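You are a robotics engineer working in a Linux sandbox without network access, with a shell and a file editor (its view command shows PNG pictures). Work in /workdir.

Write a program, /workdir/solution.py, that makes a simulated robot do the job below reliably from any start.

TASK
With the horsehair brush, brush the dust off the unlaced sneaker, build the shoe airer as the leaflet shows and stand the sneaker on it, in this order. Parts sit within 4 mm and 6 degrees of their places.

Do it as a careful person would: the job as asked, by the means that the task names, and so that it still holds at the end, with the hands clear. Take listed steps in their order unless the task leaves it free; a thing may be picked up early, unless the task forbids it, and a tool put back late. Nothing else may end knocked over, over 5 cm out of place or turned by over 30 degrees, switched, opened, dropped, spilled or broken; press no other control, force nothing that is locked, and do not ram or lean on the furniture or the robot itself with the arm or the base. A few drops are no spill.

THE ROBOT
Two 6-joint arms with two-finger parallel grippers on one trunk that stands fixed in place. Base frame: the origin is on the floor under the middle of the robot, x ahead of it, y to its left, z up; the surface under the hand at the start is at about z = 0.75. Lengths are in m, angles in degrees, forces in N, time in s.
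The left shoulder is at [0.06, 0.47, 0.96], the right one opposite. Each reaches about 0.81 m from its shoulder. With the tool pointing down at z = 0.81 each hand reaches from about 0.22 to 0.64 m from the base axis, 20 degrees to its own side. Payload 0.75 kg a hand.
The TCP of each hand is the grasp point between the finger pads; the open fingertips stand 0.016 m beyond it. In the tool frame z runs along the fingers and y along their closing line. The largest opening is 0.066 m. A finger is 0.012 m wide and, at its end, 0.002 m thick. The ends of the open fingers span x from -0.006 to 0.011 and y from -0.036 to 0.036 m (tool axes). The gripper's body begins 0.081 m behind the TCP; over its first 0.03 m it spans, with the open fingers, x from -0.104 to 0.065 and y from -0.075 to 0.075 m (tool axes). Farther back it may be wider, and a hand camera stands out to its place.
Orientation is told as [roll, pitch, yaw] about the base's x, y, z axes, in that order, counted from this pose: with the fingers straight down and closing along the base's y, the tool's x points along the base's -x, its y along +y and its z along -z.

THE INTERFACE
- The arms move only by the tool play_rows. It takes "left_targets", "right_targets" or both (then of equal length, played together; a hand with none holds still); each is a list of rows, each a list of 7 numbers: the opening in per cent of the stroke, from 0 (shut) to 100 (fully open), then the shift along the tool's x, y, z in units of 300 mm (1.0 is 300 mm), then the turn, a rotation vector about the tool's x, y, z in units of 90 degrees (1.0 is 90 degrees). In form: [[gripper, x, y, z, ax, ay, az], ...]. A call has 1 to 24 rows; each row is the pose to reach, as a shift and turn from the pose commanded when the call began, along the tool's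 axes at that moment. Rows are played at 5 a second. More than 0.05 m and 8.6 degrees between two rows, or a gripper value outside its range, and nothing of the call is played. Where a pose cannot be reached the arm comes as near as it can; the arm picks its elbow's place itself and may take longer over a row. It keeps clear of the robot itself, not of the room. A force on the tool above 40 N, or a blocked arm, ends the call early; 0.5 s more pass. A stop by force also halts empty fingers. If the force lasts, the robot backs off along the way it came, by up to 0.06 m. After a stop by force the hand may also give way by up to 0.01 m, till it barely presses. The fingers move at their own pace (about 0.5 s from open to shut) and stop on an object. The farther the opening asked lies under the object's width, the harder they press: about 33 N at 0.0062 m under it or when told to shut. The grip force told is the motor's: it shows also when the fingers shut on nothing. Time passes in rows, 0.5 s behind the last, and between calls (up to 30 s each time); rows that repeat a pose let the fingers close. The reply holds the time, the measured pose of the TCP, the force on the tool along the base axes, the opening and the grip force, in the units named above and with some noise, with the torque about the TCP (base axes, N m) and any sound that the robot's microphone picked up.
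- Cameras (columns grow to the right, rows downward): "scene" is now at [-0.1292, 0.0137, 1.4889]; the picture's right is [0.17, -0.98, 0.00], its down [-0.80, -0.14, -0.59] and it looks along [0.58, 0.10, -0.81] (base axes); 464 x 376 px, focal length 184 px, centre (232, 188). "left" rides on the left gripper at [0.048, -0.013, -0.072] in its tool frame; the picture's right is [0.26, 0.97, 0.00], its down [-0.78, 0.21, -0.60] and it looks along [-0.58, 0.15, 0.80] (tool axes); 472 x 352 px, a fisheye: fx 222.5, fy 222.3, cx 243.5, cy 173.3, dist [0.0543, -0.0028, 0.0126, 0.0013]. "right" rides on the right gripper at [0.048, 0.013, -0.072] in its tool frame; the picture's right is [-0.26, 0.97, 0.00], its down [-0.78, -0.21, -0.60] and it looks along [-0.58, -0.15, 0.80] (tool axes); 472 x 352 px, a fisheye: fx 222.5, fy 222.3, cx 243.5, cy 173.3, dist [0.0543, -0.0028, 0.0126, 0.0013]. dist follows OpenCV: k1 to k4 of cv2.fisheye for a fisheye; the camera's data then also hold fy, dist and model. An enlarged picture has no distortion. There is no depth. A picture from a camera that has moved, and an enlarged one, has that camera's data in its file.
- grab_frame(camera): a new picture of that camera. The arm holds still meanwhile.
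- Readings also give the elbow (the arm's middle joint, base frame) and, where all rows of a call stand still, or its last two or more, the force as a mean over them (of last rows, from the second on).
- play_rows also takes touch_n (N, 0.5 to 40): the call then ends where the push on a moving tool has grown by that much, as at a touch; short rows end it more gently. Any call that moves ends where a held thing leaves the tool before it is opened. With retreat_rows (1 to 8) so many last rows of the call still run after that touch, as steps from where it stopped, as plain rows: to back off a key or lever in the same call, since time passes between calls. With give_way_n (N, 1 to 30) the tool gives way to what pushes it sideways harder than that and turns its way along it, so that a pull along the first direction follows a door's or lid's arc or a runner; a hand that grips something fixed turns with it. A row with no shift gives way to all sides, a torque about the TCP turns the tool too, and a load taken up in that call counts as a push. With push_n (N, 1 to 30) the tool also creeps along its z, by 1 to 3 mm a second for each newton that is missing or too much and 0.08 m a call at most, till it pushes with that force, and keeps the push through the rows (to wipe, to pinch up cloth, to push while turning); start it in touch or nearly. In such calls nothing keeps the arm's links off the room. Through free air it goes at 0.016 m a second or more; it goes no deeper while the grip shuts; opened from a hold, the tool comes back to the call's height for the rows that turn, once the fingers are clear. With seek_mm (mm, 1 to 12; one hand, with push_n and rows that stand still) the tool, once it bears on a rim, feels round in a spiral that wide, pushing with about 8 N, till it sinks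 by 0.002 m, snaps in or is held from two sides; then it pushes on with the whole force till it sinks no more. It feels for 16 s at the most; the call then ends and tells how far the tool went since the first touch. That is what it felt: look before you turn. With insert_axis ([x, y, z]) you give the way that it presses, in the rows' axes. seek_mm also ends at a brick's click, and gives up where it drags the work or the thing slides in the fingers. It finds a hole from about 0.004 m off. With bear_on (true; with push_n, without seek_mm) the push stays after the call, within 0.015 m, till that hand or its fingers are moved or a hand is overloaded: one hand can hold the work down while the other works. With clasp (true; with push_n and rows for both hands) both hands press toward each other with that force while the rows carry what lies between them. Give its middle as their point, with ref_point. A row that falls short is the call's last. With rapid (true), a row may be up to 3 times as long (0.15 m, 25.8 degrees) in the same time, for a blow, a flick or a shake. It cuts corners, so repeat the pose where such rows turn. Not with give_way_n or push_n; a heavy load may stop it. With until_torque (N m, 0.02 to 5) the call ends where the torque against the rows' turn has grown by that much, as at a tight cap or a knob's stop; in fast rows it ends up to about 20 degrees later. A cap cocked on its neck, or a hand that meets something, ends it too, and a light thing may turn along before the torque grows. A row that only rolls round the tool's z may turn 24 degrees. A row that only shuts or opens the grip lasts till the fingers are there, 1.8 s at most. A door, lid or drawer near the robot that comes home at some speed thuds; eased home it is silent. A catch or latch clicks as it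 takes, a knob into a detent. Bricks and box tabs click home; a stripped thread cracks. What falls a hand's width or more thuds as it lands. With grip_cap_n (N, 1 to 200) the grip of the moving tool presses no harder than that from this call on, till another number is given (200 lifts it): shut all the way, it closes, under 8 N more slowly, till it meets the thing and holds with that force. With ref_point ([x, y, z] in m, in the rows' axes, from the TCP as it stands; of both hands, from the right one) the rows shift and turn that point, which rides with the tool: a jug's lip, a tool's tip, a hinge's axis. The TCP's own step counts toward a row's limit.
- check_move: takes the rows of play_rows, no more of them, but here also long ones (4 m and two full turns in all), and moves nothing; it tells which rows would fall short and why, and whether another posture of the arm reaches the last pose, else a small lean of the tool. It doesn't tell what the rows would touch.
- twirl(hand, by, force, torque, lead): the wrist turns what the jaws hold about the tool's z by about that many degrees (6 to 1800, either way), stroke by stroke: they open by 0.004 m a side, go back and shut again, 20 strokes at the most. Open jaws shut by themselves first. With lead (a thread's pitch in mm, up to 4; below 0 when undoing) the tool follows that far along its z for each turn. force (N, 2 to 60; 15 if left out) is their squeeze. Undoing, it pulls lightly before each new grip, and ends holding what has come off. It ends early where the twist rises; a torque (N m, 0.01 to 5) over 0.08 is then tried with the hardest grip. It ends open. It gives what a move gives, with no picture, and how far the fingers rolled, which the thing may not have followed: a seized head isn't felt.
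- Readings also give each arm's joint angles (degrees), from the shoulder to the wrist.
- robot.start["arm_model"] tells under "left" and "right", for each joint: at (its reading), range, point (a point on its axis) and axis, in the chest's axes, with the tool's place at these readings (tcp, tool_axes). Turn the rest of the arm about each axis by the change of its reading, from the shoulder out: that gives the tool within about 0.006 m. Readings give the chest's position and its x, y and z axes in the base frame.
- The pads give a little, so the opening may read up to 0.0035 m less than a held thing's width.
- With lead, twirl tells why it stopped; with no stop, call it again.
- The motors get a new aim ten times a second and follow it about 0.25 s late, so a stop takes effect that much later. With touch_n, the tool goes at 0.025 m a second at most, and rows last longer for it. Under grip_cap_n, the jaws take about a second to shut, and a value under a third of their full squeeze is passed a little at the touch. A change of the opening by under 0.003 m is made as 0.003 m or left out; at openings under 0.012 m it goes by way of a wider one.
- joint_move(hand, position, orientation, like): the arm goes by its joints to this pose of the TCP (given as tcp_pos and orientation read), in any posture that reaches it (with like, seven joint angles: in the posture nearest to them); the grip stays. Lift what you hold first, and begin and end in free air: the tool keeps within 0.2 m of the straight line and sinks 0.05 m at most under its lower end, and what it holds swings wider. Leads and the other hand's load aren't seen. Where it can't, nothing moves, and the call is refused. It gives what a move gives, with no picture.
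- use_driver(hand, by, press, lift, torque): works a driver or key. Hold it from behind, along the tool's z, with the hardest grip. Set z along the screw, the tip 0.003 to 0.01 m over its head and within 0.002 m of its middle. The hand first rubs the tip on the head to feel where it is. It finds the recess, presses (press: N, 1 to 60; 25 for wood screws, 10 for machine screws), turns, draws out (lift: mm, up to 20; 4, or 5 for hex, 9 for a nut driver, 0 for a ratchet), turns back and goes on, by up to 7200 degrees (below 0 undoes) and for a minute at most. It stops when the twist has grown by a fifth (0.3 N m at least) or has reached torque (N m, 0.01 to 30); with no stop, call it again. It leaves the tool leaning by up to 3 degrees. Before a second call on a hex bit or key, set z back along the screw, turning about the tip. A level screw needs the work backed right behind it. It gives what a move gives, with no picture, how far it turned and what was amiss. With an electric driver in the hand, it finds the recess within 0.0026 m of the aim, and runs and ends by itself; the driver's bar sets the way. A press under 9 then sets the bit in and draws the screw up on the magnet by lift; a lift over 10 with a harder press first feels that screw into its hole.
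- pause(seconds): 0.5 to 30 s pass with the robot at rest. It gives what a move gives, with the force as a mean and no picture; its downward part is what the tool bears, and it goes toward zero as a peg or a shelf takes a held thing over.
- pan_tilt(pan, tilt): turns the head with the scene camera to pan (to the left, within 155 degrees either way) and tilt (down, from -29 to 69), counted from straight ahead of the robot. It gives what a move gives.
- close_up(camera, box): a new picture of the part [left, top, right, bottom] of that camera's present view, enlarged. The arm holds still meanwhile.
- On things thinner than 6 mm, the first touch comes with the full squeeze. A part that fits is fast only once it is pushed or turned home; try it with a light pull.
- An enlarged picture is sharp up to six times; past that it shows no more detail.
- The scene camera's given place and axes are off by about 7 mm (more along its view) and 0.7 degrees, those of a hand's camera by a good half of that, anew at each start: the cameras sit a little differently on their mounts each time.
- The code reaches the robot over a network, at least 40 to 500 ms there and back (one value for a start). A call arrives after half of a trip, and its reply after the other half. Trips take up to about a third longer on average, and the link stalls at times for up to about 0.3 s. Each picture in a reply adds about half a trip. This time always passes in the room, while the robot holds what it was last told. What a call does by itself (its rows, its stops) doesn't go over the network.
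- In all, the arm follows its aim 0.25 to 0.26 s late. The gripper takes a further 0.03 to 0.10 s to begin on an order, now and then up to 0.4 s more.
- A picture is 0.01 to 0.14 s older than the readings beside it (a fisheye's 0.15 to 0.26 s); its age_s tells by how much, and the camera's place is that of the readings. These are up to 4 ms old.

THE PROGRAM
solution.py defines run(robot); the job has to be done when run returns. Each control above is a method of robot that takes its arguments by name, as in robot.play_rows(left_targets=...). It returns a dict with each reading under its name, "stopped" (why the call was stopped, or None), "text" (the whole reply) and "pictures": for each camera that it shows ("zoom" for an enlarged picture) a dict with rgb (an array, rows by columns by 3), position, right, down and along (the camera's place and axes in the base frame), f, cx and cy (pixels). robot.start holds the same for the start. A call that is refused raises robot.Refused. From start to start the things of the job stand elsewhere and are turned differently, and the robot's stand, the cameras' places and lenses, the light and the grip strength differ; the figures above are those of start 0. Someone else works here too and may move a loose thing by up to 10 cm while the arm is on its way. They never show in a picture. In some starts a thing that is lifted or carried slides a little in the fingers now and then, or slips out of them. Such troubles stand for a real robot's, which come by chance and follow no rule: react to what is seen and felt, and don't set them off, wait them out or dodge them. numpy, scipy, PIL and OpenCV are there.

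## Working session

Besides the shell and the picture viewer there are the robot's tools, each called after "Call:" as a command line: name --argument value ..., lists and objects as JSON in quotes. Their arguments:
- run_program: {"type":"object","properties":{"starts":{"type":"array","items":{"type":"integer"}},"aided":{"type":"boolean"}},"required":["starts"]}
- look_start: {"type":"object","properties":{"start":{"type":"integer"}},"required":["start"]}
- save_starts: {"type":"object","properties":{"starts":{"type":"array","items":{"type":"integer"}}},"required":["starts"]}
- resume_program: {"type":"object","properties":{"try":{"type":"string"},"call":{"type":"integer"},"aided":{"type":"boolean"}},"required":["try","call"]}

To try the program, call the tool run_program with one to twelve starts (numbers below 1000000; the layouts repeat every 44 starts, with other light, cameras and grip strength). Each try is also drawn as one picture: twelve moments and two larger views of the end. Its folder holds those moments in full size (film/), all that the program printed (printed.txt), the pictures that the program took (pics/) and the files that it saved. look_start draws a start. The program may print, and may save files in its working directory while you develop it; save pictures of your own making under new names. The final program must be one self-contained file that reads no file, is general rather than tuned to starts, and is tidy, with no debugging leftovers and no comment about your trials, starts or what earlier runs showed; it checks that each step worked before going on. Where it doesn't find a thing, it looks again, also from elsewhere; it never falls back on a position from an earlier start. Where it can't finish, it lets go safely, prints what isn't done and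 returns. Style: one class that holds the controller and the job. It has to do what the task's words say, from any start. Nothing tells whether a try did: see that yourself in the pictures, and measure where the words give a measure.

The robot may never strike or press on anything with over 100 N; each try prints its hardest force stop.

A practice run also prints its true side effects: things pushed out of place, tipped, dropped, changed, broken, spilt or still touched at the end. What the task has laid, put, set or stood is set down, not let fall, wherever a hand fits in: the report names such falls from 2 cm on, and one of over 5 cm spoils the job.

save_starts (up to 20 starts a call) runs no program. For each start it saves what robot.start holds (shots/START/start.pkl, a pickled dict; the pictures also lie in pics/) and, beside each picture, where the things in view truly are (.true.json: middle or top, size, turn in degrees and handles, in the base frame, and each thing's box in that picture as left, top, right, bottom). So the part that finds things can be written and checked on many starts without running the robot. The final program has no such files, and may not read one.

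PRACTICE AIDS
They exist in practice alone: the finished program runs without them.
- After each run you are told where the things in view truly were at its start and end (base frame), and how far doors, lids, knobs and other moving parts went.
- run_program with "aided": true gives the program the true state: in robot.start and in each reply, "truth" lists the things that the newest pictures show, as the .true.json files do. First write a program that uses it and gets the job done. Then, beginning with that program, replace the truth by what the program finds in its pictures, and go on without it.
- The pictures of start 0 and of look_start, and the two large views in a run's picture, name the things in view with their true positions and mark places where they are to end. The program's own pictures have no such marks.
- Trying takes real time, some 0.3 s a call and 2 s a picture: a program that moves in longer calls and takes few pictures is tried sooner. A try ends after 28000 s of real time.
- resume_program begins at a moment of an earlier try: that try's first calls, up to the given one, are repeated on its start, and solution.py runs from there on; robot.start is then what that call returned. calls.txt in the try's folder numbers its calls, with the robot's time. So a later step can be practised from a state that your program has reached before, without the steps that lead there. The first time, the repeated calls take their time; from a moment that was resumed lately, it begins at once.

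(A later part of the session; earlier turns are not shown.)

```bash
cd /workdir; ls; wc -l src/*.py *.py
```

```text
__pycache__
an1.py
base.py
dev.py
e1.py
e2.py
e3.py
exp.py
fing.py
fing2.py
geo1.py
geo2.py
kin.py
lag.py
mk.sh
mont.py
pics
runs
shots
solution.py
src
start0
t1.py
t2.py
t3.py
t4.py
tmp
v0.py
wrap.py
   108 src/a_head.py
    61 src/b_shapes.py
    49 src/c_parts.py
   215 src/d_fit.py
   170 src/e_arm.py
    81 src/g_control.py
    45 src/h_see.py
    13 an1.py
    43 base.py
    22 dev.py
    35 e1.py
    16 e2.py
    29 e3.py
    49 exp.py
    50 fing.py
    47 fing2.py
    29 geo1.py
    63 geo2.py
    33 kin.py
    34 lag.py
    14 mont.py
   760 solution.py
    20 t1.py
    17 t2.py
     8 t3.py
    13 t4.py
    20 v0.py
    38 wrap.py
  2082 total
```

```bash
cd /workdir; cat src/a_head.py src/b_shapes.py src/c_parts.py
```

```text
"""Brush the dust off the unlaced sneaker, build the shoe airer, stand the sneaker on it.

The arms' readings are some millimetres and degrees off, so every grasp and every placing is
measured: shape models of the things are fitted to the edges in the scene camera's and the hand
cameras' pictures. The joints have friction, so the hands are brought to a pose by a servo on the
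joint readings. Lengths are in metres, poses are 4 x 4 matrices.
"""
import itertools
import math
from types import SimpleNamespace as Record

import cv2
import numpy as np
from scipy import ndimage
from scipy.spatial.transform import Rotation

MM = 0.001
DEG = math.pi / 180


# ---------------------------------------------------------------- poses and frames

def turn(vector):
    """Rotation matrix of a rotation vector."""
    return cv2.Rodrigues(np.asarray(vector, float))[0]


def turn_of(matrix):
    """Rotation vector of a rotation matrix or a pose."""
    return Rotation.from_matrix(matrix[:3, :3]).as_rotvec()


def pose(place=(0, 0, 0), axes=None):
    result = np.eye(4)
    result[:3, 3] = place
    if axes is not None:
        result[:3, :3] = axes
    return result


def shift(x=0.0, y=0.0, z=0.0):
    return pose((x, y, z))


def spin(x=0.0, y=0.0, z=0.0):
    """A turn about x, then y, then z, in degrees."""
    return pose(axes=turn((0, 0, z * DEG)) @ turn((0, y * DEG, 0)) @ turn((x * DEG, 0, 0)))


def inverse(a):
    return pose(-a[:3, :3].T @ a[:3, 3], a[:3, :3].T)


def apply(a, points):
    return np.asarray(points, float) @ a[:3, :3].T + a[:3, 3]


def gap(a, b):
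    """Shift and turn, along the common axes, that lead from pose a to pose b."""
    return np.r_[b[:3, 3] - a[:3, 3], turn_of(b[:3, :3] @ a[:3, :3].T)]


def moved(a, step):
    return pose(a[:3, 3] + step[:3], turn(step[3:]) @ a[:3, :3])


def nearest_axes(rows):
    """The rotation matrix nearest to three axes."""
    left, _, right = np.linalg.svd(np.array(rows, float).T)
    return left @ right


def yaw_of(a):
    return math.atan2(a[1, 0], a[0, 0]) / DEG


def norm(vectors):
    return np.linalg.norm(vectors, axis=-1)


def unit(vectors):
    return vectors / (norm(vectors)[..., None] + 1e-12)


def frame(at=None, parent=None, shape=None, **more):
    """A node in the tree of frames: a thing, a tool or a camera. It equals only itself."""
    return Record(key=object(), at=np.eye(4) if at is None else at, parent=parent, shape=shape, **more)


def world(node):
    return node.at if node.parent is None else world(node.parent) @ node.at


def hangs_on(node, other):
    return node is not None and (node is other or hangs_on(node.parent, other))


def attach(node, parent):
    """Hang a frame on another parent and leave it where it is."""
    at = world(node)
    node.parent, node.at = parent, at if parent is None else inverse(world(parent)) @ at


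def spread(shifts, turns):
    """Doubt about a pose along its own axes, from millimetres and degrees."""
    return np.diag(np.r_[np.broadcast_to(shifts, 3) * MM, np.broadcast_to(turns, 3) * DEG])


# ---------------------------------------------------------------- shapes

BEECH, PINE, BLACK, WALNUT = (225, 178, 120), (180, 152, 108), (62, 62, 62), (90, 54, 40)


def block(x, y, z):
    """The 8 corners of a box, from its ranges in millimetres."""
    return np.array(list(itertools.product(x, y, z)), float) * MM


def wedge(low, high):
    """The 8 corners of a block between two level rectangles, each (x range, y range, z) in mm."""
    return np.array([(end[0][i], end[1][j], end[2]) for i in (0, 1) for j in (0, 1)
                     for end in (low, high)], float) * MM


def reach_into(planes, points):
    """How far points lie outside the nearest block (negative: inside)."""
    return (np.einsum('mfk,nk->nmf', planes[..., :3], points) - planes[..., 3]).max(2).min(1)


def make_shape(blocks, colour=None, pitch=8 * MM):
    """A union of convex blocks: their faces, and points along its edges."""
    corners = np.array(blocks)
    cube = corners.reshape(-1, 2, 2, 2, 3)
    planes = []
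    for axis, end in itertools.product((1, 2, 3), (0, 1)):
        face = cube.take(end, axis)
        normal = unit(np.cross(face[:, 1, 1] - face[:, 0, 0], face[:, 1, 0] - face[:, 0, 1]))
        middle = face.mean((1, 2))
        normal *= np.sign(((middle - corners.mean(1)) * normal).sum(1))[:, None]
        planes.append(np.c_[normal, (normal * middle).sum(1)])
    planes, points, tangents = np.stack(planes, 1), [], []
    for axis in (1, 2, 3):
        for a, b in zip(cube.take(0, axis).reshape(-1, 3), cube.take(1, axis).reshape(-1, 3)):
            count = round(norm(b - a) / pitch)
            points += [a + (b - a) * (k + 0.5) / count for k in range(count)]
            tangents += [unit(b - a)] * count
    points, tangents = np.array(points), np.array(tangents)
    across = unit(np.cross(tangents, (0.31, 0.52, 0.83)))
    filled = sum(reach_into(planes, points + 0.1 * MM * (
        math.cos(a) * across + math.sin(a) * np.cross(tangents, across))) < 0
        for a in np.arange(12) * math.pi / 6)
    keep = np.flatnonzero(filled % 6)
    keep = keep[np.sort(np.unique(np.round(points[keep] / MM, 1), axis=0, return_index=True)[1])]
    corners = corners.reshape(-1, 3)
    return Record(planes=planes, points=points[keep], tangents=tangents[keep], pitch=pitch,
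                  bounds=np.stack([corners.min(0), corners.max(0)]), colour=colour)


def distance(a, b, enough):
    """How far two things are apart (negative: they overlap), but no more than is enough."""
    for one, other in ((a, b), (b, a)):
        points = apply(inverse(world(one)) @ world(other), other.shape.points)
        low, high = one.shape.bounds
        near = points[((points > low - abs(enough)) & (points < high + abs(enough))).all(1)]
        if len(near):
            enough = min(enough, reach_into(one.shape.planes, near).min())
    return enough


def foot_blocks():
    blocks = [block((-75, 75), (-135, 135), (0, 4))]
    for x, s in itertools.product((-58, 58), (-1, 1)):
        blocks += [block((x + s * 4.7, x + s * 8.5), (-130, 130), (4, 18)),
                   block((x - 4.7, x + 4.7), (s * 125.9, s * 130), (4, 18))]
    return blocks + [block((-49.5, 49.5), (s * 129.3, s * 132.7), (4, 12.4)) for s in (-1, 1)]


def side_blocks():
    """A side stands along y with its low end at +y: seven teeth with six notches between them."""
    cuts = [124.8] + [y + s * 8.25 for y, _ in NOTCHES for s in (1, -1)] + [-124.8]
    blocks = []
    for k, (high, low) in enumerate(zip(cuts, cuts[1:])):
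        corners = block((-4, 4), (low, high), (0, NOTCHES[k // 2][1] if k % 2 else 1))
        if k % 2 == 0:
            corners[1::2, 2] = 60.5 * MM - 0.138 * corners[1::2, 1]
        blocks.append(corners)
    return blocks


NOTCHES = [(110 - 44 * k, 34.3 + 6.07 * k) for k in range(6)]  # y and floor height on a side, mm
SLOT_X, SLOT_FLOOR = 58 * MM, 4 * MM
BOARD_THICKNESS = 6 * MM

FOOT = make_shape(foot_blocks(), BLACK, 3 * MM)
SIDE = make_shape(side_blocks(), BEECH, 2 * MM)
SLAT = make_shape([block((-72, 72), (-7.5, 7.5), (0, 15))], BEECH, 2 * MM)
HEEL_STOP = make_shape([block((-72, 72), (-7.5, 7.5), (0, 42))], WALNUT, 2 * MM)
BOARD = make_shape([block((-117.5, 117.5), (-405, 405), (-6, 0))], PINE, 5 * MM)
CLEATS = make_shape([block((x + s * 5.2, x + s * 12.4), (y - 11.7, y + 11.7), (0, 12))
                     for x in (-50, 50) for y in (205, 345) for s in (-1, 1)], BEECH, 2 * MM)


PLATFORM = make_shape([block((-300, 178), (-600, 600), (770, 842))], pitch=20 * MM)
TABLE = make_shape([block((-200, 1200), (-1000, 1000), (700, 750))], (150, 92, 66), 0.2)

FINGERS = [make_shape([wedge(((-0.9, 9.4), (0.3 * s, 1.4 * s), 17.9), ((-18, 19), (4.8 * s, 23.9 * s), -32)),
                       wedge(((-18, 19), (4.8 * s, 23.9 * s), -32), ((-26.4, 22), (7.3 * s, 20 * s), -55))],
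                      (45, 45, 45), 1.5 * MM) for s in (1, -1)]
KNUCKLES = [make_shape([wedge(((-8, 22), (5 * s, 24 * s), -33), ((-20, 30), (6 * s, 27 * s), -48)),
                        block((-20, 30), (6 * s, 27 * s), (-82, -48))]) for s in (1, -1)]
PALM = make_shape([block((-30, 30), (-75, 75), (-112, -74)),
                   block((-104, -30), (-25, 25), (-135, -83)),
                   block((-32, 32), (-32, 32), (-225, -112))])
CAMERA_POD = make_shape([block((30, 65), (-24, 24), (-92, -66))])
FOREARM = make_shape([block((-20, 130), (-40, 40), (-35, 35)),
                      block((130, 330), (-25, 25), (-25, 25))], pitch=20 * MM)
```

```bash
cd /workdir; cat src/d_fit.py
```

```text
# ---------------------------------------------------------------- pictures and model fitting

def make_view(picture, camera, own=()):
    """A picture with its lens, its camera's frame, its gradients and things only it shows."""
    rgb = np.asarray(picture['rgb'], np.float32)
    soft = cv2.GaussianBlur(rgb, (0, 0), 0.7)
    return Record(camera=camera, own=list(own), rgb=rgb, f=picture['f'], dist=picture.get('dist'),
                  focal=np.array([picture['f'], picture.get('fy', picture['f'])]),
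                  centre=np.array([picture['cx'], picture['cy']]) - 0.5,
                  slopes=[cv2.Sobel(soft, -1, k, 1 - k, ksize=3, scale=1 / 8) for k in (1, 0)],
                  level=cv2.GaussianBlur(rgb.mean(2), (0, 0), 2) + 25)


def camera_pose(picture):
    return pose(picture['position'], nearest_axes([picture[k] for k in ('right', 'down', 'along')]))


def project(view, points):
    """Pixels of points in the base frame, and whether the picture covers them."""
    local = apply(inverse(world(view.camera)), points)
    radius = norm(local[..., :2]) + 1e-12
    angle = np.arctan2(radius, local[..., 2])
    if view.dist is None:
        out = np.tan(np.minimum(angle, 1.3))
    else:
        out = angle * np.polyval([*view.dist[::-1], 1], np.minimum(angle, 1.3) ** 2)
    pixels = local[..., :2] * (out / radius)[..., None] * view.focal + view.centre
    size = np.array(view.rgb.shape[1::-1])
    return pixels, (angle < 1.08) & ((pixels > 2) & (pixels < size - 3)).all(-1)


def sample(image, pixels):
    return cv2.remap(image, pixels.astype(np.float32), None, cv2.INTER_LINEAR,
                     borderMode=cv2.BORDER_REPLICATE)


def cast(origin, rays, things):
    """Distance, index of the thing and face normal where each ray first meets a thing."""
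    depth, index = np.full(len(rays), np.inf), np.full(len(rays), -1)
    normals = np.zeros((len(rays), 3))
    for k, thing in enumerate(things):
        at, planes = world(thing), thing.shape.planes
        start, ways = apply(inverse(at), origin), rays @ at[:3, :3]
        ends = (thing.shape.bounds - start)[:, None] / (ways + 1e-12)
        near = np.flatnonzero(ends.min(0).max(1) < np.minimum(ends.max(0).min(1), depth))
        rate = (ways[near] @ planes[..., :3].reshape(-1, 3).T).reshape(len(near), len(planes), 6)
        rate[rate == 0] = 1e-12
        length = (planes[..., 3] - planes[..., :3] @ start) / rate
        entry = np.where(rate < 0, length, -np.inf)
        first = entry.max(2)
        leave = np.where(rate > 0, length, np.inf).min(2)
        first[(first > leave) | (first < 0)] = np.inf
        rows, best = np.arange(len(near)), first.argmin(1)
        face = planes[best, entry[rows, best].argmax(1), :3]
        hit = first[rows, best] < depth[near]
        depth[near[hit]], index[near[hit]] = first[rows, best][hit], k
        normals[near[hit]] = face[hit] @ at[:3, :3].T
    return depth, index, normals


def visible_edges(view, things, wanted):
    """The edge points of the wanted things that a view shows, with the contrast to expect."""
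    eye, things = world(view.camera)[:3, 3], things + view.own
    ranks = np.array([wanted.index(thing) if thing in wanted else -1 for thing in things] + [-1])
    found = [np.zeros((0, 7))]
    for thing, rank in zip(things, ranks):
        if rank >= 0:
            at, shape = world(thing), thing.shape
            points, tangents = apply(at, shape.points), shape.tangents @ at[:3, :3].T
            spacing = shape.pitch * view.f * norm(np.cross(unit(points - eye), tangents))
            share = np.minimum(1, spacing / norm(points - eye) / 5)
            keep = project(view, points)[1] & (np.arange(len(points)) * 0.618034 % 1 < share)
            found.append(np.c_[points, tangents, np.full(len(points), rank)][keep])
    points, tangents, owner = np.split(np.vstack(found), [3, 6], axis=1)
    owner = owner[:, 0].astype(int)
    away = norm(points - eye)
    aside = unit(np.cross(points - eye, tangents)) * (away / view.f)[:, None]
    depth, index, normals = (a.reshape(2, len(points), *a.shape[1:]) for a in cast(
        eye, unit(np.vstack([points - 1.3 * aside, points + 1.3 * aside]) - eye), things))
    colours = np.array([t.shape.colour or (np.nan,) * 3 for t in things] + [(np.nan,) * 3])
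    tone = colours[index] * (0.72 + 0.28 * normals[..., 2:])
    flat = (index[0] == index[1]) & ((normals[0] * normals[1]).sum(1) > 0.9)
    keep = (depth.min(0) > away * (1 - 6 / view.f) - MM) & (ranks[index] == owner).any(0)
    keep &= ~flat
    contrast = np.nan_to_num((tone[1] - tone[0]) / (tone.mean((0, 2))[:, None] + 25))
    return Record(points=points[keep], tangents=tangents[keep], aside=aside[keep],
                  owner=owner[keep], contrast=contrast[keep])


def edge_peaks(view, pixels, normals, contrast, span):
    """Offsets and strengths of the four best colour steps across each model edge."""
    offsets = np.arange(-span, span + 1.0)
    line = pixels[:, None] + offsets[:, None] * normals[:, None]
    along = normals[:, None, ::-1] * (1, -1)
    slope = sum(sample(image, line + k * along) * normals[:, axis, None, None]
                for axis, image in enumerate(view.slopes) for k in (-1.5, 0, 1.5)) / 3
    signed = (norm(contrast) > 0.2)[:, None]
    answer = np.where(signed, (slope * unit(contrast)[:, None]).sum(2), norm(slope))
    before, here, after = answer[:, :-2], answer[:, 1:-1], answer[:, 2:]
    strength = np.maximum(here, 0) / sample(view.level, line)[:, 1:-1]
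    strength *= (here >= before) & (here > after)
    place = offsets[1:-1] + (after - before) / (2 * np.maximum(2 * here - before - after, 1e-6))
    best = np.argsort(-strength * np.exp(-(offsets[1:-1] / span) ** 2), axis=1)[:, :4]
    strength = np.take_along_axis(strength, best, 1)
    expected = np.where(signed, 0.03 + 0.04 * norm(contrast)[:, None], 0.06)
    return (np.take_along_axis(place, best, 1).clip(-span, span),
            strength ** 2 / (strength ** 2 + expected ** 2), signed[:, 0])


def linearise(views, things, wanted, free, doubt):
    """Edge offsets in all views, and how they change with the free frames' parameters."""
    parts = []
    for view in views:
        edges = visible_edges(view, things, wanted)
        if not len(edges.points):
            continue
        pixels = project(view, edges.points)[0]
        rate = np.stack([project(view, edges.points + 1e-5 * axis)[0] - pixels
                         for axis in np.eye(3)], 2) / 1e-5
        normals = unit(np.einsum('nik,nk->ni', rate, edges.tangents))[:, ::-1] * (1, -1)
        pull = np.einsum('ni,nik->nk', normals, rate)
        sign = np.sign((pull * edges.aside).sum(1))[:, None]
        normals, pull = normals * sign, pull * sign
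        columns = []
        for node, scale in free:
            at = world(node)
            moves = np.array([hangs_on(thing, node) for thing in wanted], float)[edges.owner]
            moves -= hangs_on(view.camera, node)
            lever = np.cross(edges.points - at[:3, 3], pull)
            columns.append(np.c_[pull @ at[:3, :3], lever @ at[:3, :3]] @ scale * moves[:, None])
        slope = np.hstack(columns)
        span = int(np.clip(2.5 * doubt * np.percentile(norm(slope), 90), 5, 60))
        parts.append((slope, *edge_peaks(view, pixels, normals, edges.contrast, span), edges.owner))
    return [np.concatenate(column) for column in zip(*parts)]


def fit(views, things, wanted, free, tries=1):
    """Move the free frames, each given as (frame, spread), till the models meet the pictures.

    Several guesses are drawn from the spreads and annealed side by side. The result tells for
    each wanted thing how many of its clear edges were found, and what doubt is left.
    """
    homes = [node.at for node, _ in free]
    cuts = np.cumsum([scale.shape[1] for _, scale in free])
    state, identity = np.zeros(cuts[-1]), np.eye(cuts[-1])
    result = Record(found=[0.0] * len(wanted), count=[0] * len(wanted), state=state, score=0.0,
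                    doubt=[scale @ scale.T for _, scale in free])
    for doubt, count in ((1.0, tries), (0.1, 1), (0.0, 1)):
        measured = linearise(views, things, wanted, free, doubt)
        if not measured:
            return result
        slope, places, strengths, signed, owner = measured
        weight = np.where(signed, 0.3, 0.15)
        steps = np.random.default_rng(0).normal(size=(count, len(state)))
        steps[0] = 0
        widest = np.clip(doubt * np.median(norm(slope)) * (0.3 if count > 1 else 0.7), 1.2, 8)
        for width in np.geomspace(widest, 0.8, 10 if doubt else 5):
            errors = places - (steps @ slope.T)[..., None]
            belief = strengths * np.exp(-0.5 * (errors / width) ** 2)
            total = belief.sum(2) + 0.1
            normal = (slope.T * (weight * (1 - 0.1 / total))[:, None]) @ slope / width ** 2
            force = (weight * (belief * errors).sum(2) / total) @ slope / width ** 2
            steps += np.linalg.solve(normal + identity, (force - state - steps)[..., None])[..., 0]
        scores = np.log(total / 0.1) @ weight - 0.5 * norm(state + steps) ** 2
        best = scores.argmax()
        state += steps[best]
        for (node, scale), home, part in zip(free, homes, np.split(state, cuts[:-1])):
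            node.at = home @ moved(np.eye(4), scale @ part)
    met = (strengths * (np.abs(errors[best]) < 1.3)).max(1) > 0.3
    for k in range(len(wanted)):
        own = signed & (owner == k)
        result.found[k], result.count[k] = met[own].sum() / max(own.sum(), 1), int(own.sum())
    left = np.linalg.inv(normal[best] + identity)
    result.doubt = [scale @ left[end - scale.shape[1]:end, end - scale.shape[1]:end] @ scale.T
                    for (_, scale), end in zip(free, cuts)]
    result.score = scores[best]
    return result


def search(view, things, wanted, thing, centre, extent, grain, yaws, count):
    """The likeliest places of a thing that stands on the table, within an extent round a centre.

    The picture is mapped onto a level plane through the centre. There the steps in colour that
    the model's edges should show are summed, for each place and each turn.
    """
    home, eye, centre = thing.at, world(view.camera)[:3, 3], np.array(centre)
    size, border = np.round(np.array(extent) / grain).astype(int), round(0.22 / grain)
    cells = np.stack(np.meshgrid(*(np.arange(-n - border, n + border + 1) for n in size), [0],
                                 indexing='ij'), -1)[:, :, 0]
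    soft = cv2.GaussianBlur(view.rgb, (0, 0), 0.5 * grain * view.f / norm(centre - eye))
    plane = np.log(sample(soft, project(view, centre + cells * grain)[0]) + 25)
    scores = np.zeros((len(yaws), *2 * size + 1), np.float32)
    for score, yaw in zip(scores, yaws):
        thing.at = shift(*centre[:2], home[2, 3]) @ spin(z=yaw) @ pose(axes=home[:3, :3])
        edges = visible_edges(view, things, wanted)
        clear = np.flatnonzero(norm(edges.contrast) > 0.15)
        clear = clear[np.linspace(0, len(clear) - 1, 70).astype(int)] if len(clear) else clear
        rays = np.stack([edges.points[clear], (edges.points + edges.aside)[clear]]) - eye
        spots = (eye - centre + rays * (centre - eye)[2] / rays[..., 2:])[..., :2] / grain
        for spot, aside, contrast in zip(spots[0], unit(spots[1] - spots[0]), edges.contrast[clear]):
            (a, b), (c, d) = (np.round(spot + border + k * aside).astype(int) for k in (1.5, -1.5))
            rows, columns = score.shape
            step = plane[a:a + rows, b:b + columns] - plane[c:c + rows, d:d + columns]
            score += np.clip(step @ np.float32(unit(contrast) / (0.1 + 0.2 * norm(contrast))), -0.5, 1)
    thing.at, places = home, []
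    for _ in range(count):
        k, row, column = np.unravel_index(scores.argmax(), scores.shape)
        x, y = centre[:2] + (np.array([row, column]) - size) * grain
        places.append((scores.max() / 70,
                       shift(x, y, home[2, 3]) @ spin(z=yaws[k]) @ pose(axes=home[:3, :3])))
        near = np.abs((np.array(yaws) - yaws[k] + 180) % 360 - 180) % 165 < 25
        scores[near, max(row - 6, 0):row + 7, max(column - 6, 0):column + 7] = -np.inf
    return places
```

```bash
cd /workdir; cat src/e_arm.py src/g_control.py src/h_see.py
```

```text
# ---------------------------------------------------------------- arms

JOINTS = [0, 1, 3, 4, 5, 6]  # the model's third joint is fixed
DOWN = spin(y=180)
STROKE = 66 * MM
REACH = 0.597  # shoulder to wrist, short of a straight elbow
FRICTION = np.array([0.12, 0.72, 0.36, 0.15, 0.22, 0.12]) * DEG  # how far a joint trails its aim
SAG = np.array([0, 3.2, 1.0, 0, 0, 0]) * DEG  # per metre of lever
# What the readings may be off by: joint offsets, bending per metre of lever, a part that changes
# with the posture, and the place of the base.
ERRORS = np.r_[np.array([1, 1, 1, 2, 2, 2]) * DEG, [1.5 * DEG] * 6,
               [1.2 * MM] * 3, [0.35 * DEG] * 3, [8 * MM] * 3]
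PASSING = slice(12, 18)


def reading(reply, name):
    return pose(reply[name + '_tcp_pos']) @ spin(*reply[name + '_orientation']) @ DOWN


def make_arm(start, name):
    """An arm's joint axes from the robot's own description, its body and its state."""
    model = start['arm_model'][name]
    chest = pose(start['chest position'], np.array(start['chest axes']).T)
    rows = {key: np.array(model[key], float)[JOINTS] for key in ('at', 'range', 'point', 'axis')}
    tool, home = frame(reading(start, name)), rows['at'] * DEG
    mount = inverse(tool.at) @ camera_pose(start['pictures'][name])
    arm = Record(name=name, home=home, limits=rows['range'] * DEG,
                 home_tool=chest @ pose(model['tcp'], nearest_axes(model['tool_axes'])),
                 points=apply(chest, rows['point']), axes=unit(rows['axis'] @ chest[:3, :3].T),
                 tool=tool, mount=mount, camera=frame(mount, tool), pod=frame(None, tool, CAMERA_POD),
                 fingers=[frame(None, tool, shape) for shape in FINGERS], forearm=frame(shape=FOREARM),
                 joints=home, aim=home, trail=np.zeros(6),
                 errors=np.zeros(len(ERRORS)), doubt=np.diag(ERRORS ** 2),
                 opening=STROKE, width=STROKE, held=None)
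    arm.body = arm.fingers + [frame(None, *pair) for pair in zip(arm.fingers, KNUCKLES)]
    arm.body += [frame(None, tool, PALM), arm.forearm]
    return arm


def forward(arm, joints):
    """The tool's pose as the motors tell it, its Jacobian and the places of the joints."""
    axes, place, points, ways = np.eye(3), np.zeros(3), [], []
    for point, axis, angle in zip(arm.points, arm.axes, joints - arm.home):
        points.append(axes @ point + place)
        ways.append(axes @ axis)
        axes = axes @ turn(axis * angle)
        place = points[-1] - axes @ point
    tool, points, ways = pose(place, axes) @ arm.home_tool, np.array(points), np.array(ways)
    return tool, np.vstack([np.cross(ways, tool[:3, 3] - points).T, ways.T]), points


def error_rates(jacobian):
    """How the tool's pose changes with each of the ERRORS."""
    return np.hstack([jacobian, jacobian * jacobian[2], np.eye(6), np.eye(6, 3)])


def true_forward(arm, joints):
    """The same with the errors that the pictures have shown."""
    tool, jacobian, points = forward(arm, joints + arm.errors[:6])
    return moved(tool, error_rates(jacobian)[:, 6:] @ arm.errors[6:]), jacobian, points


def solve(model, arm, target, joints):
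    """Joint angles near the given ones at which a model of the arm meets the target, or None."""
    for _ in range(20):
        tool, jacobian, _ = model(arm, joints)
        error = gap(tool, target)
        if np.abs(error).max() < 2e-5:
            return joints
        step = np.linalg.solve(jacobian.T @ jacobian + 1e-6 * np.eye(6), jacobian.T @ error)
        joints = joints + step * min(1, 0.5 / np.abs(step).max())
    return None


def wrist_of(arm, tool):
    """Where the wrist is, seen from the shoulder."""
    return apply(tool @ inverse(arm.home_tool), arm.points[4]) - arm.points[1]


def stretch(arm, tool):
    """How far the wrist is from the shoulder; the readings' errors shift it a little."""
    return norm(wrist_of(arm, tool) - arm.errors[-3:])


def joints_for(arm, target):
    """The elbow-up posture for a pose of the tool, or None if it is out of reach."""
    if not 0.2 < stretch(arm, target) < REACH + 3 * MM:
        return None
    joints = arm.home.copy()
    then, now = (complex(*wrist_of(arm, tool)[:2]) for tool in (arm.home_tool, target))
    joints[0] += np.angle(now / then) * arm.axes[0, 2]
    tool, jacobian, _ = forward(arm, joints)
    joints[5] += turn_of(target @ inverse(tool)) @ jacobian[3:, 5]
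    joints = solve(true_forward, arm, target, joints)
    if joints is None:
        return None
    joints = (joints + math.pi) % math.tau - math.pi
    inside = np.minimum(joints - arm.limits[:, 0], arm.limits[:, 1] - joints).min() > 5 * DEG
    return joints if inside and joints[4] > 12 * DEG else None


def drawn_in(arm, target):
    """The pose moved level toward the shoulder, as far as it lies out of reach."""
    wrist = wrist_of(arm, target) - arm.errors[-3:]
    excess = norm(wrist[:2]) - math.sqrt(max(REACH ** 2 - wrist[2] ** 2, 0.05))
    return shift(*-max(excess, 0) * unit(wrist[:2])) @ target


def path_through(arm, joints, corners, pace):
    """Postures, a row apart, along straight lines through poses; None if one is out of reach."""
    path = [joints]
    for corner in corners:
        first, last = path[-1], joints_for(arm, corner)
        if last is None:
            return None
        start = true_forward(arm, first)[0]
        step, swing = gap(start, corner), np.abs(last - first).max()
        count = math.ceil(max(norm(step[:3]) / pace, norm(step[3:]) / 0.08, swing / 0.08, 1))
        for share in np.arange(1, count) / count:
            target, guess = moved(start, step * share), first + (last - first) * share
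            if swing > math.pi / 2:
                target[:3, :3] = true_forward(arm, guess)[0][:3, :3]
            path.append(solve(true_forward, arm, drawn_in(arm, target), guess))
            if path[-1] is None or np.abs(path[-1] - path[-2]).max() > 0.3:
                return None
        path.append(last)
    return path[1:]


def set_body(arm, joints, width):
    """Put the arm's frames in a posture."""
    arm.tool.at, jacobian, points = true_forward(arm, joints)
    for finger, side in zip(arm.fingers, (1, -1)):
        finger.at = shift(y=side * width / 2)
    back, across = unit(points[2] - points[4]), jacobian[3:, 2]
    arm.forearm.at = pose(points[4], nearest_axes([back, across, np.cross(back, across)]))


def set_joints(arm, told):
    """Follow a reading of the tool's pose; what was learned about the last posture fades."""
    joints = solve(forward, arm, told, arm.joints)
    keep = np.ones(len(ERRORS))
    keep[PASSING] = math.exp(-norm(joints - arm.joints) / 0.6 - 0.01)
    arm.errors *= keep
    arm.doubt = arm.doubt * np.outer(keep, keep) + np.diag(ERRORS ** 2 * (1 - keep ** 2))
    arm.joints = joints
    set_body(arm, joints, arm.width)


def tool_rates(arm):
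    """The error rates along the tool's own axes."""
    tool, jacobian, _ = true_forward(arm, arm.joints)
    return np.kron(np.eye(2), tool[:3, :3].T) @ error_rates(jacobian)


def learn(arm, doubt_left):
    """Kalman update of the arm's errors, after a fit has moved its tool frame."""
    step = gap(np.eye(4), inverse(true_forward(arm, arm.joints)[0]) @ arm.tool.at)
    rates = tool_rates(arm)
    before = rates @ arm.doubt @ rates.T
    gain = arm.doubt @ rates.T @ np.linalg.inv(before)
    arm.errors += gain @ step
    arm.doubt -= gain @ (before - doubt_left) @ gain.T


def lead(arm, joints, trail):
    """How far the motors' aim has to be ahead of the joints, for friction and weight."""
    return FRICTION * trail + SAG * forward(arm, joints)[1][2]


class ShoeCare:
    """The controller and the job."""

    def __init__(self, robot):
        self.robot = robot
        self.arms = [make_arm(robot.start, name) for name in ('left', 'right')]
        self.head = frame()
        self.things = [frame(shape=TABLE)]
        self.read(robot.start)

    # ------------------------------------------------------------ moving

    def read(self, reply):
        for arm in self.arms:
            arm.width = reply[arm.name + '_gripper_width']
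            arm.force = np.array(reply[arm.name + '_force'])
            arm.joints, before = np.array(reply[arm.name + '_joint angles'])[JOINTS] * DEG, arm.joints
            if norm(arm.joints - before) < 1:
                arm.joints = before
            set_joints(arm, reading(reply, arm.name))

    def swing(self, arm, place, yaw):
        """Go by the joints to a pose in free air, which also sets the motors' aim afresh."""
        before = arm.joints
        self.read(self.robot.joint_move(hand=arm.name, position=list(place), orientation=[0, 0, yaw]))
        arm.aim = solve(forward, arm, pose(place) @ spin(z=yaw) @ DOWN, arm.joints)
        arm.trail = np.sign(arm.joints - before)

    def drive(self, arm, path, rest=0, **options):
        """Play postures as rows, each with its lead. Tells whether the arm went all the way."""
        start, old_trail = arm.joints, arm.trail
        bias = arm.aim - start - lead(arm, start, old_trail)
        place, trail, aims = start, old_trail, []
        for joints in path:
            moves = np.abs(joints - place) > 0.04 * DEG
            place, trail = np.where(moves, joints, place), np.where(moves, np.sign(joints - place), trail)
            if not aims and np.abs(trail - old_trail).max() > 1:
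                aims.append(start + bias + lead(arm, start, trail))
            aims.append(place + bias + lead(arm, place, trail))
        if not self.play(arm, aims + aims[-1:] * rest, **options):
            arm.trail = np.sign(arm.joints - start)
            return False
        arm.trail = trail
        return True

    def play(self, arm, aims, **options):
        """Send the motors' aims as rows, and keep track of what is commanded."""
        for first in range(0, len(aims), 24):
            part, start = aims[first:first + 24], arm.joints
            back = inverse(forward(arm, arm.aim)[0])
            steps = [gap(np.eye(4), back @ forward(arm, aim)[0]) for aim in part]
            rows = [[100 * arm.opening / STROKE, *step[:3] / 0.3, *step[3:] / (90 * DEG)]
                    for step in steps]
            reply = self.robot.play_rows(**{arm.name + '_targets': np.array(rows).tolist()}, **options)
            self.read(reply)
            if reply['stopped']:
                self.stopped = reply['stopped']
                arm.aim = arm.joints + lead(arm, arm.joints, np.sign(arm.joints - start))
                return False
            arm.aim = part[-1]
        return True

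    def go(self, arm, *corners, pace=25 * MM, **options):
        """Take the tool along straight lines through poses."""
        path = path_through(arm, arm.joints, corners, pace)
        if path is None:
            raise RuntimeError('a pose is out of reach')
        return self.drive(arm, path, **options)

    def settle(self, arm, target, tolerance=0.5 * MM):
        """Servo the tool onto a pose, in free air."""
        for _ in range(8):
            error = gap(arm.tool.at, target)
            if max(norm(error[:3]), 0.1 * norm(error[3:])) < tolerance:
                break
            self.go(arm, target, pace=10 * MM)

    def grip(self, arm, opening, rows=3):
        arm.opening = opening
        self.play(arm, [arm.aim] * rows)

    # ------------------------------------------------------------ looking

    def hand_view(self, arm):
        picture = self.robot.grab_frame(camera=arm.name)['pictures'][arm.name]
        set_joints(arm, camera_pose(picture) @ inverse(arm.mount))
        return make_view(picture, arm.camera)

    def head_view(self, points):
        """The scene camera's enlarged picture of some points."""
        pixels = project(self.overview, points)[0]
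        size = np.array(self.overview.rgb.shape[1::-1])
        half = size * np.clip((np.ptp(pixels, axis=0) / size).max(), 1 / 6, 0.99) / 2
        middle = np.clip((pixels.min(0) + pixels.max(0)) / 2, half, size - half)
        reply = self.robot.close_up(camera='scene', box=np.r_[middle - half, middle + half].tolist())
        return make_view(reply['pictures']['zoom'], self.head)

    def in_sight(self):
        return self.things + [part for arm in self.arms for part in arm.body]

    def measure(self, views, wanted, loose=(), arm=None, tries=24, least=0.5):
        """Fit the loose things, and the arm's tool, to the views. Nothing changes unless the
        first of the wanted things is found."""
        free = list(loose)
        if arm:
            rates = tool_rates(arm)
            free.append((arm.tool, np.linalg.cholesky(rates @ arm.doubt @ rates.T)))
        homes = [node.at for node, _ in free]
        result = fit(views, self.in_sight(), wanted, free, tries)
        result.good = result.found[0] >= least and result.count[0] >= 12
        if not result.good:
            for (node, _), home in zip(free, homes):
                node.at = home
        elif arm:
            learn(arm, result.doubt[-1])
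        return result

    def calibrate_camera(self, arm):
        """Find how the hand's camera sits on its mount, from the fingers at two openings."""
        views, fingers = [], []
        for opening in (STROKE / 3, STROKE):
            self.grip(arm, opening, 5)
            views.append(self.hand_view(arm))
            views[-1].camera = frame(None, arm.camera)
        return views
```

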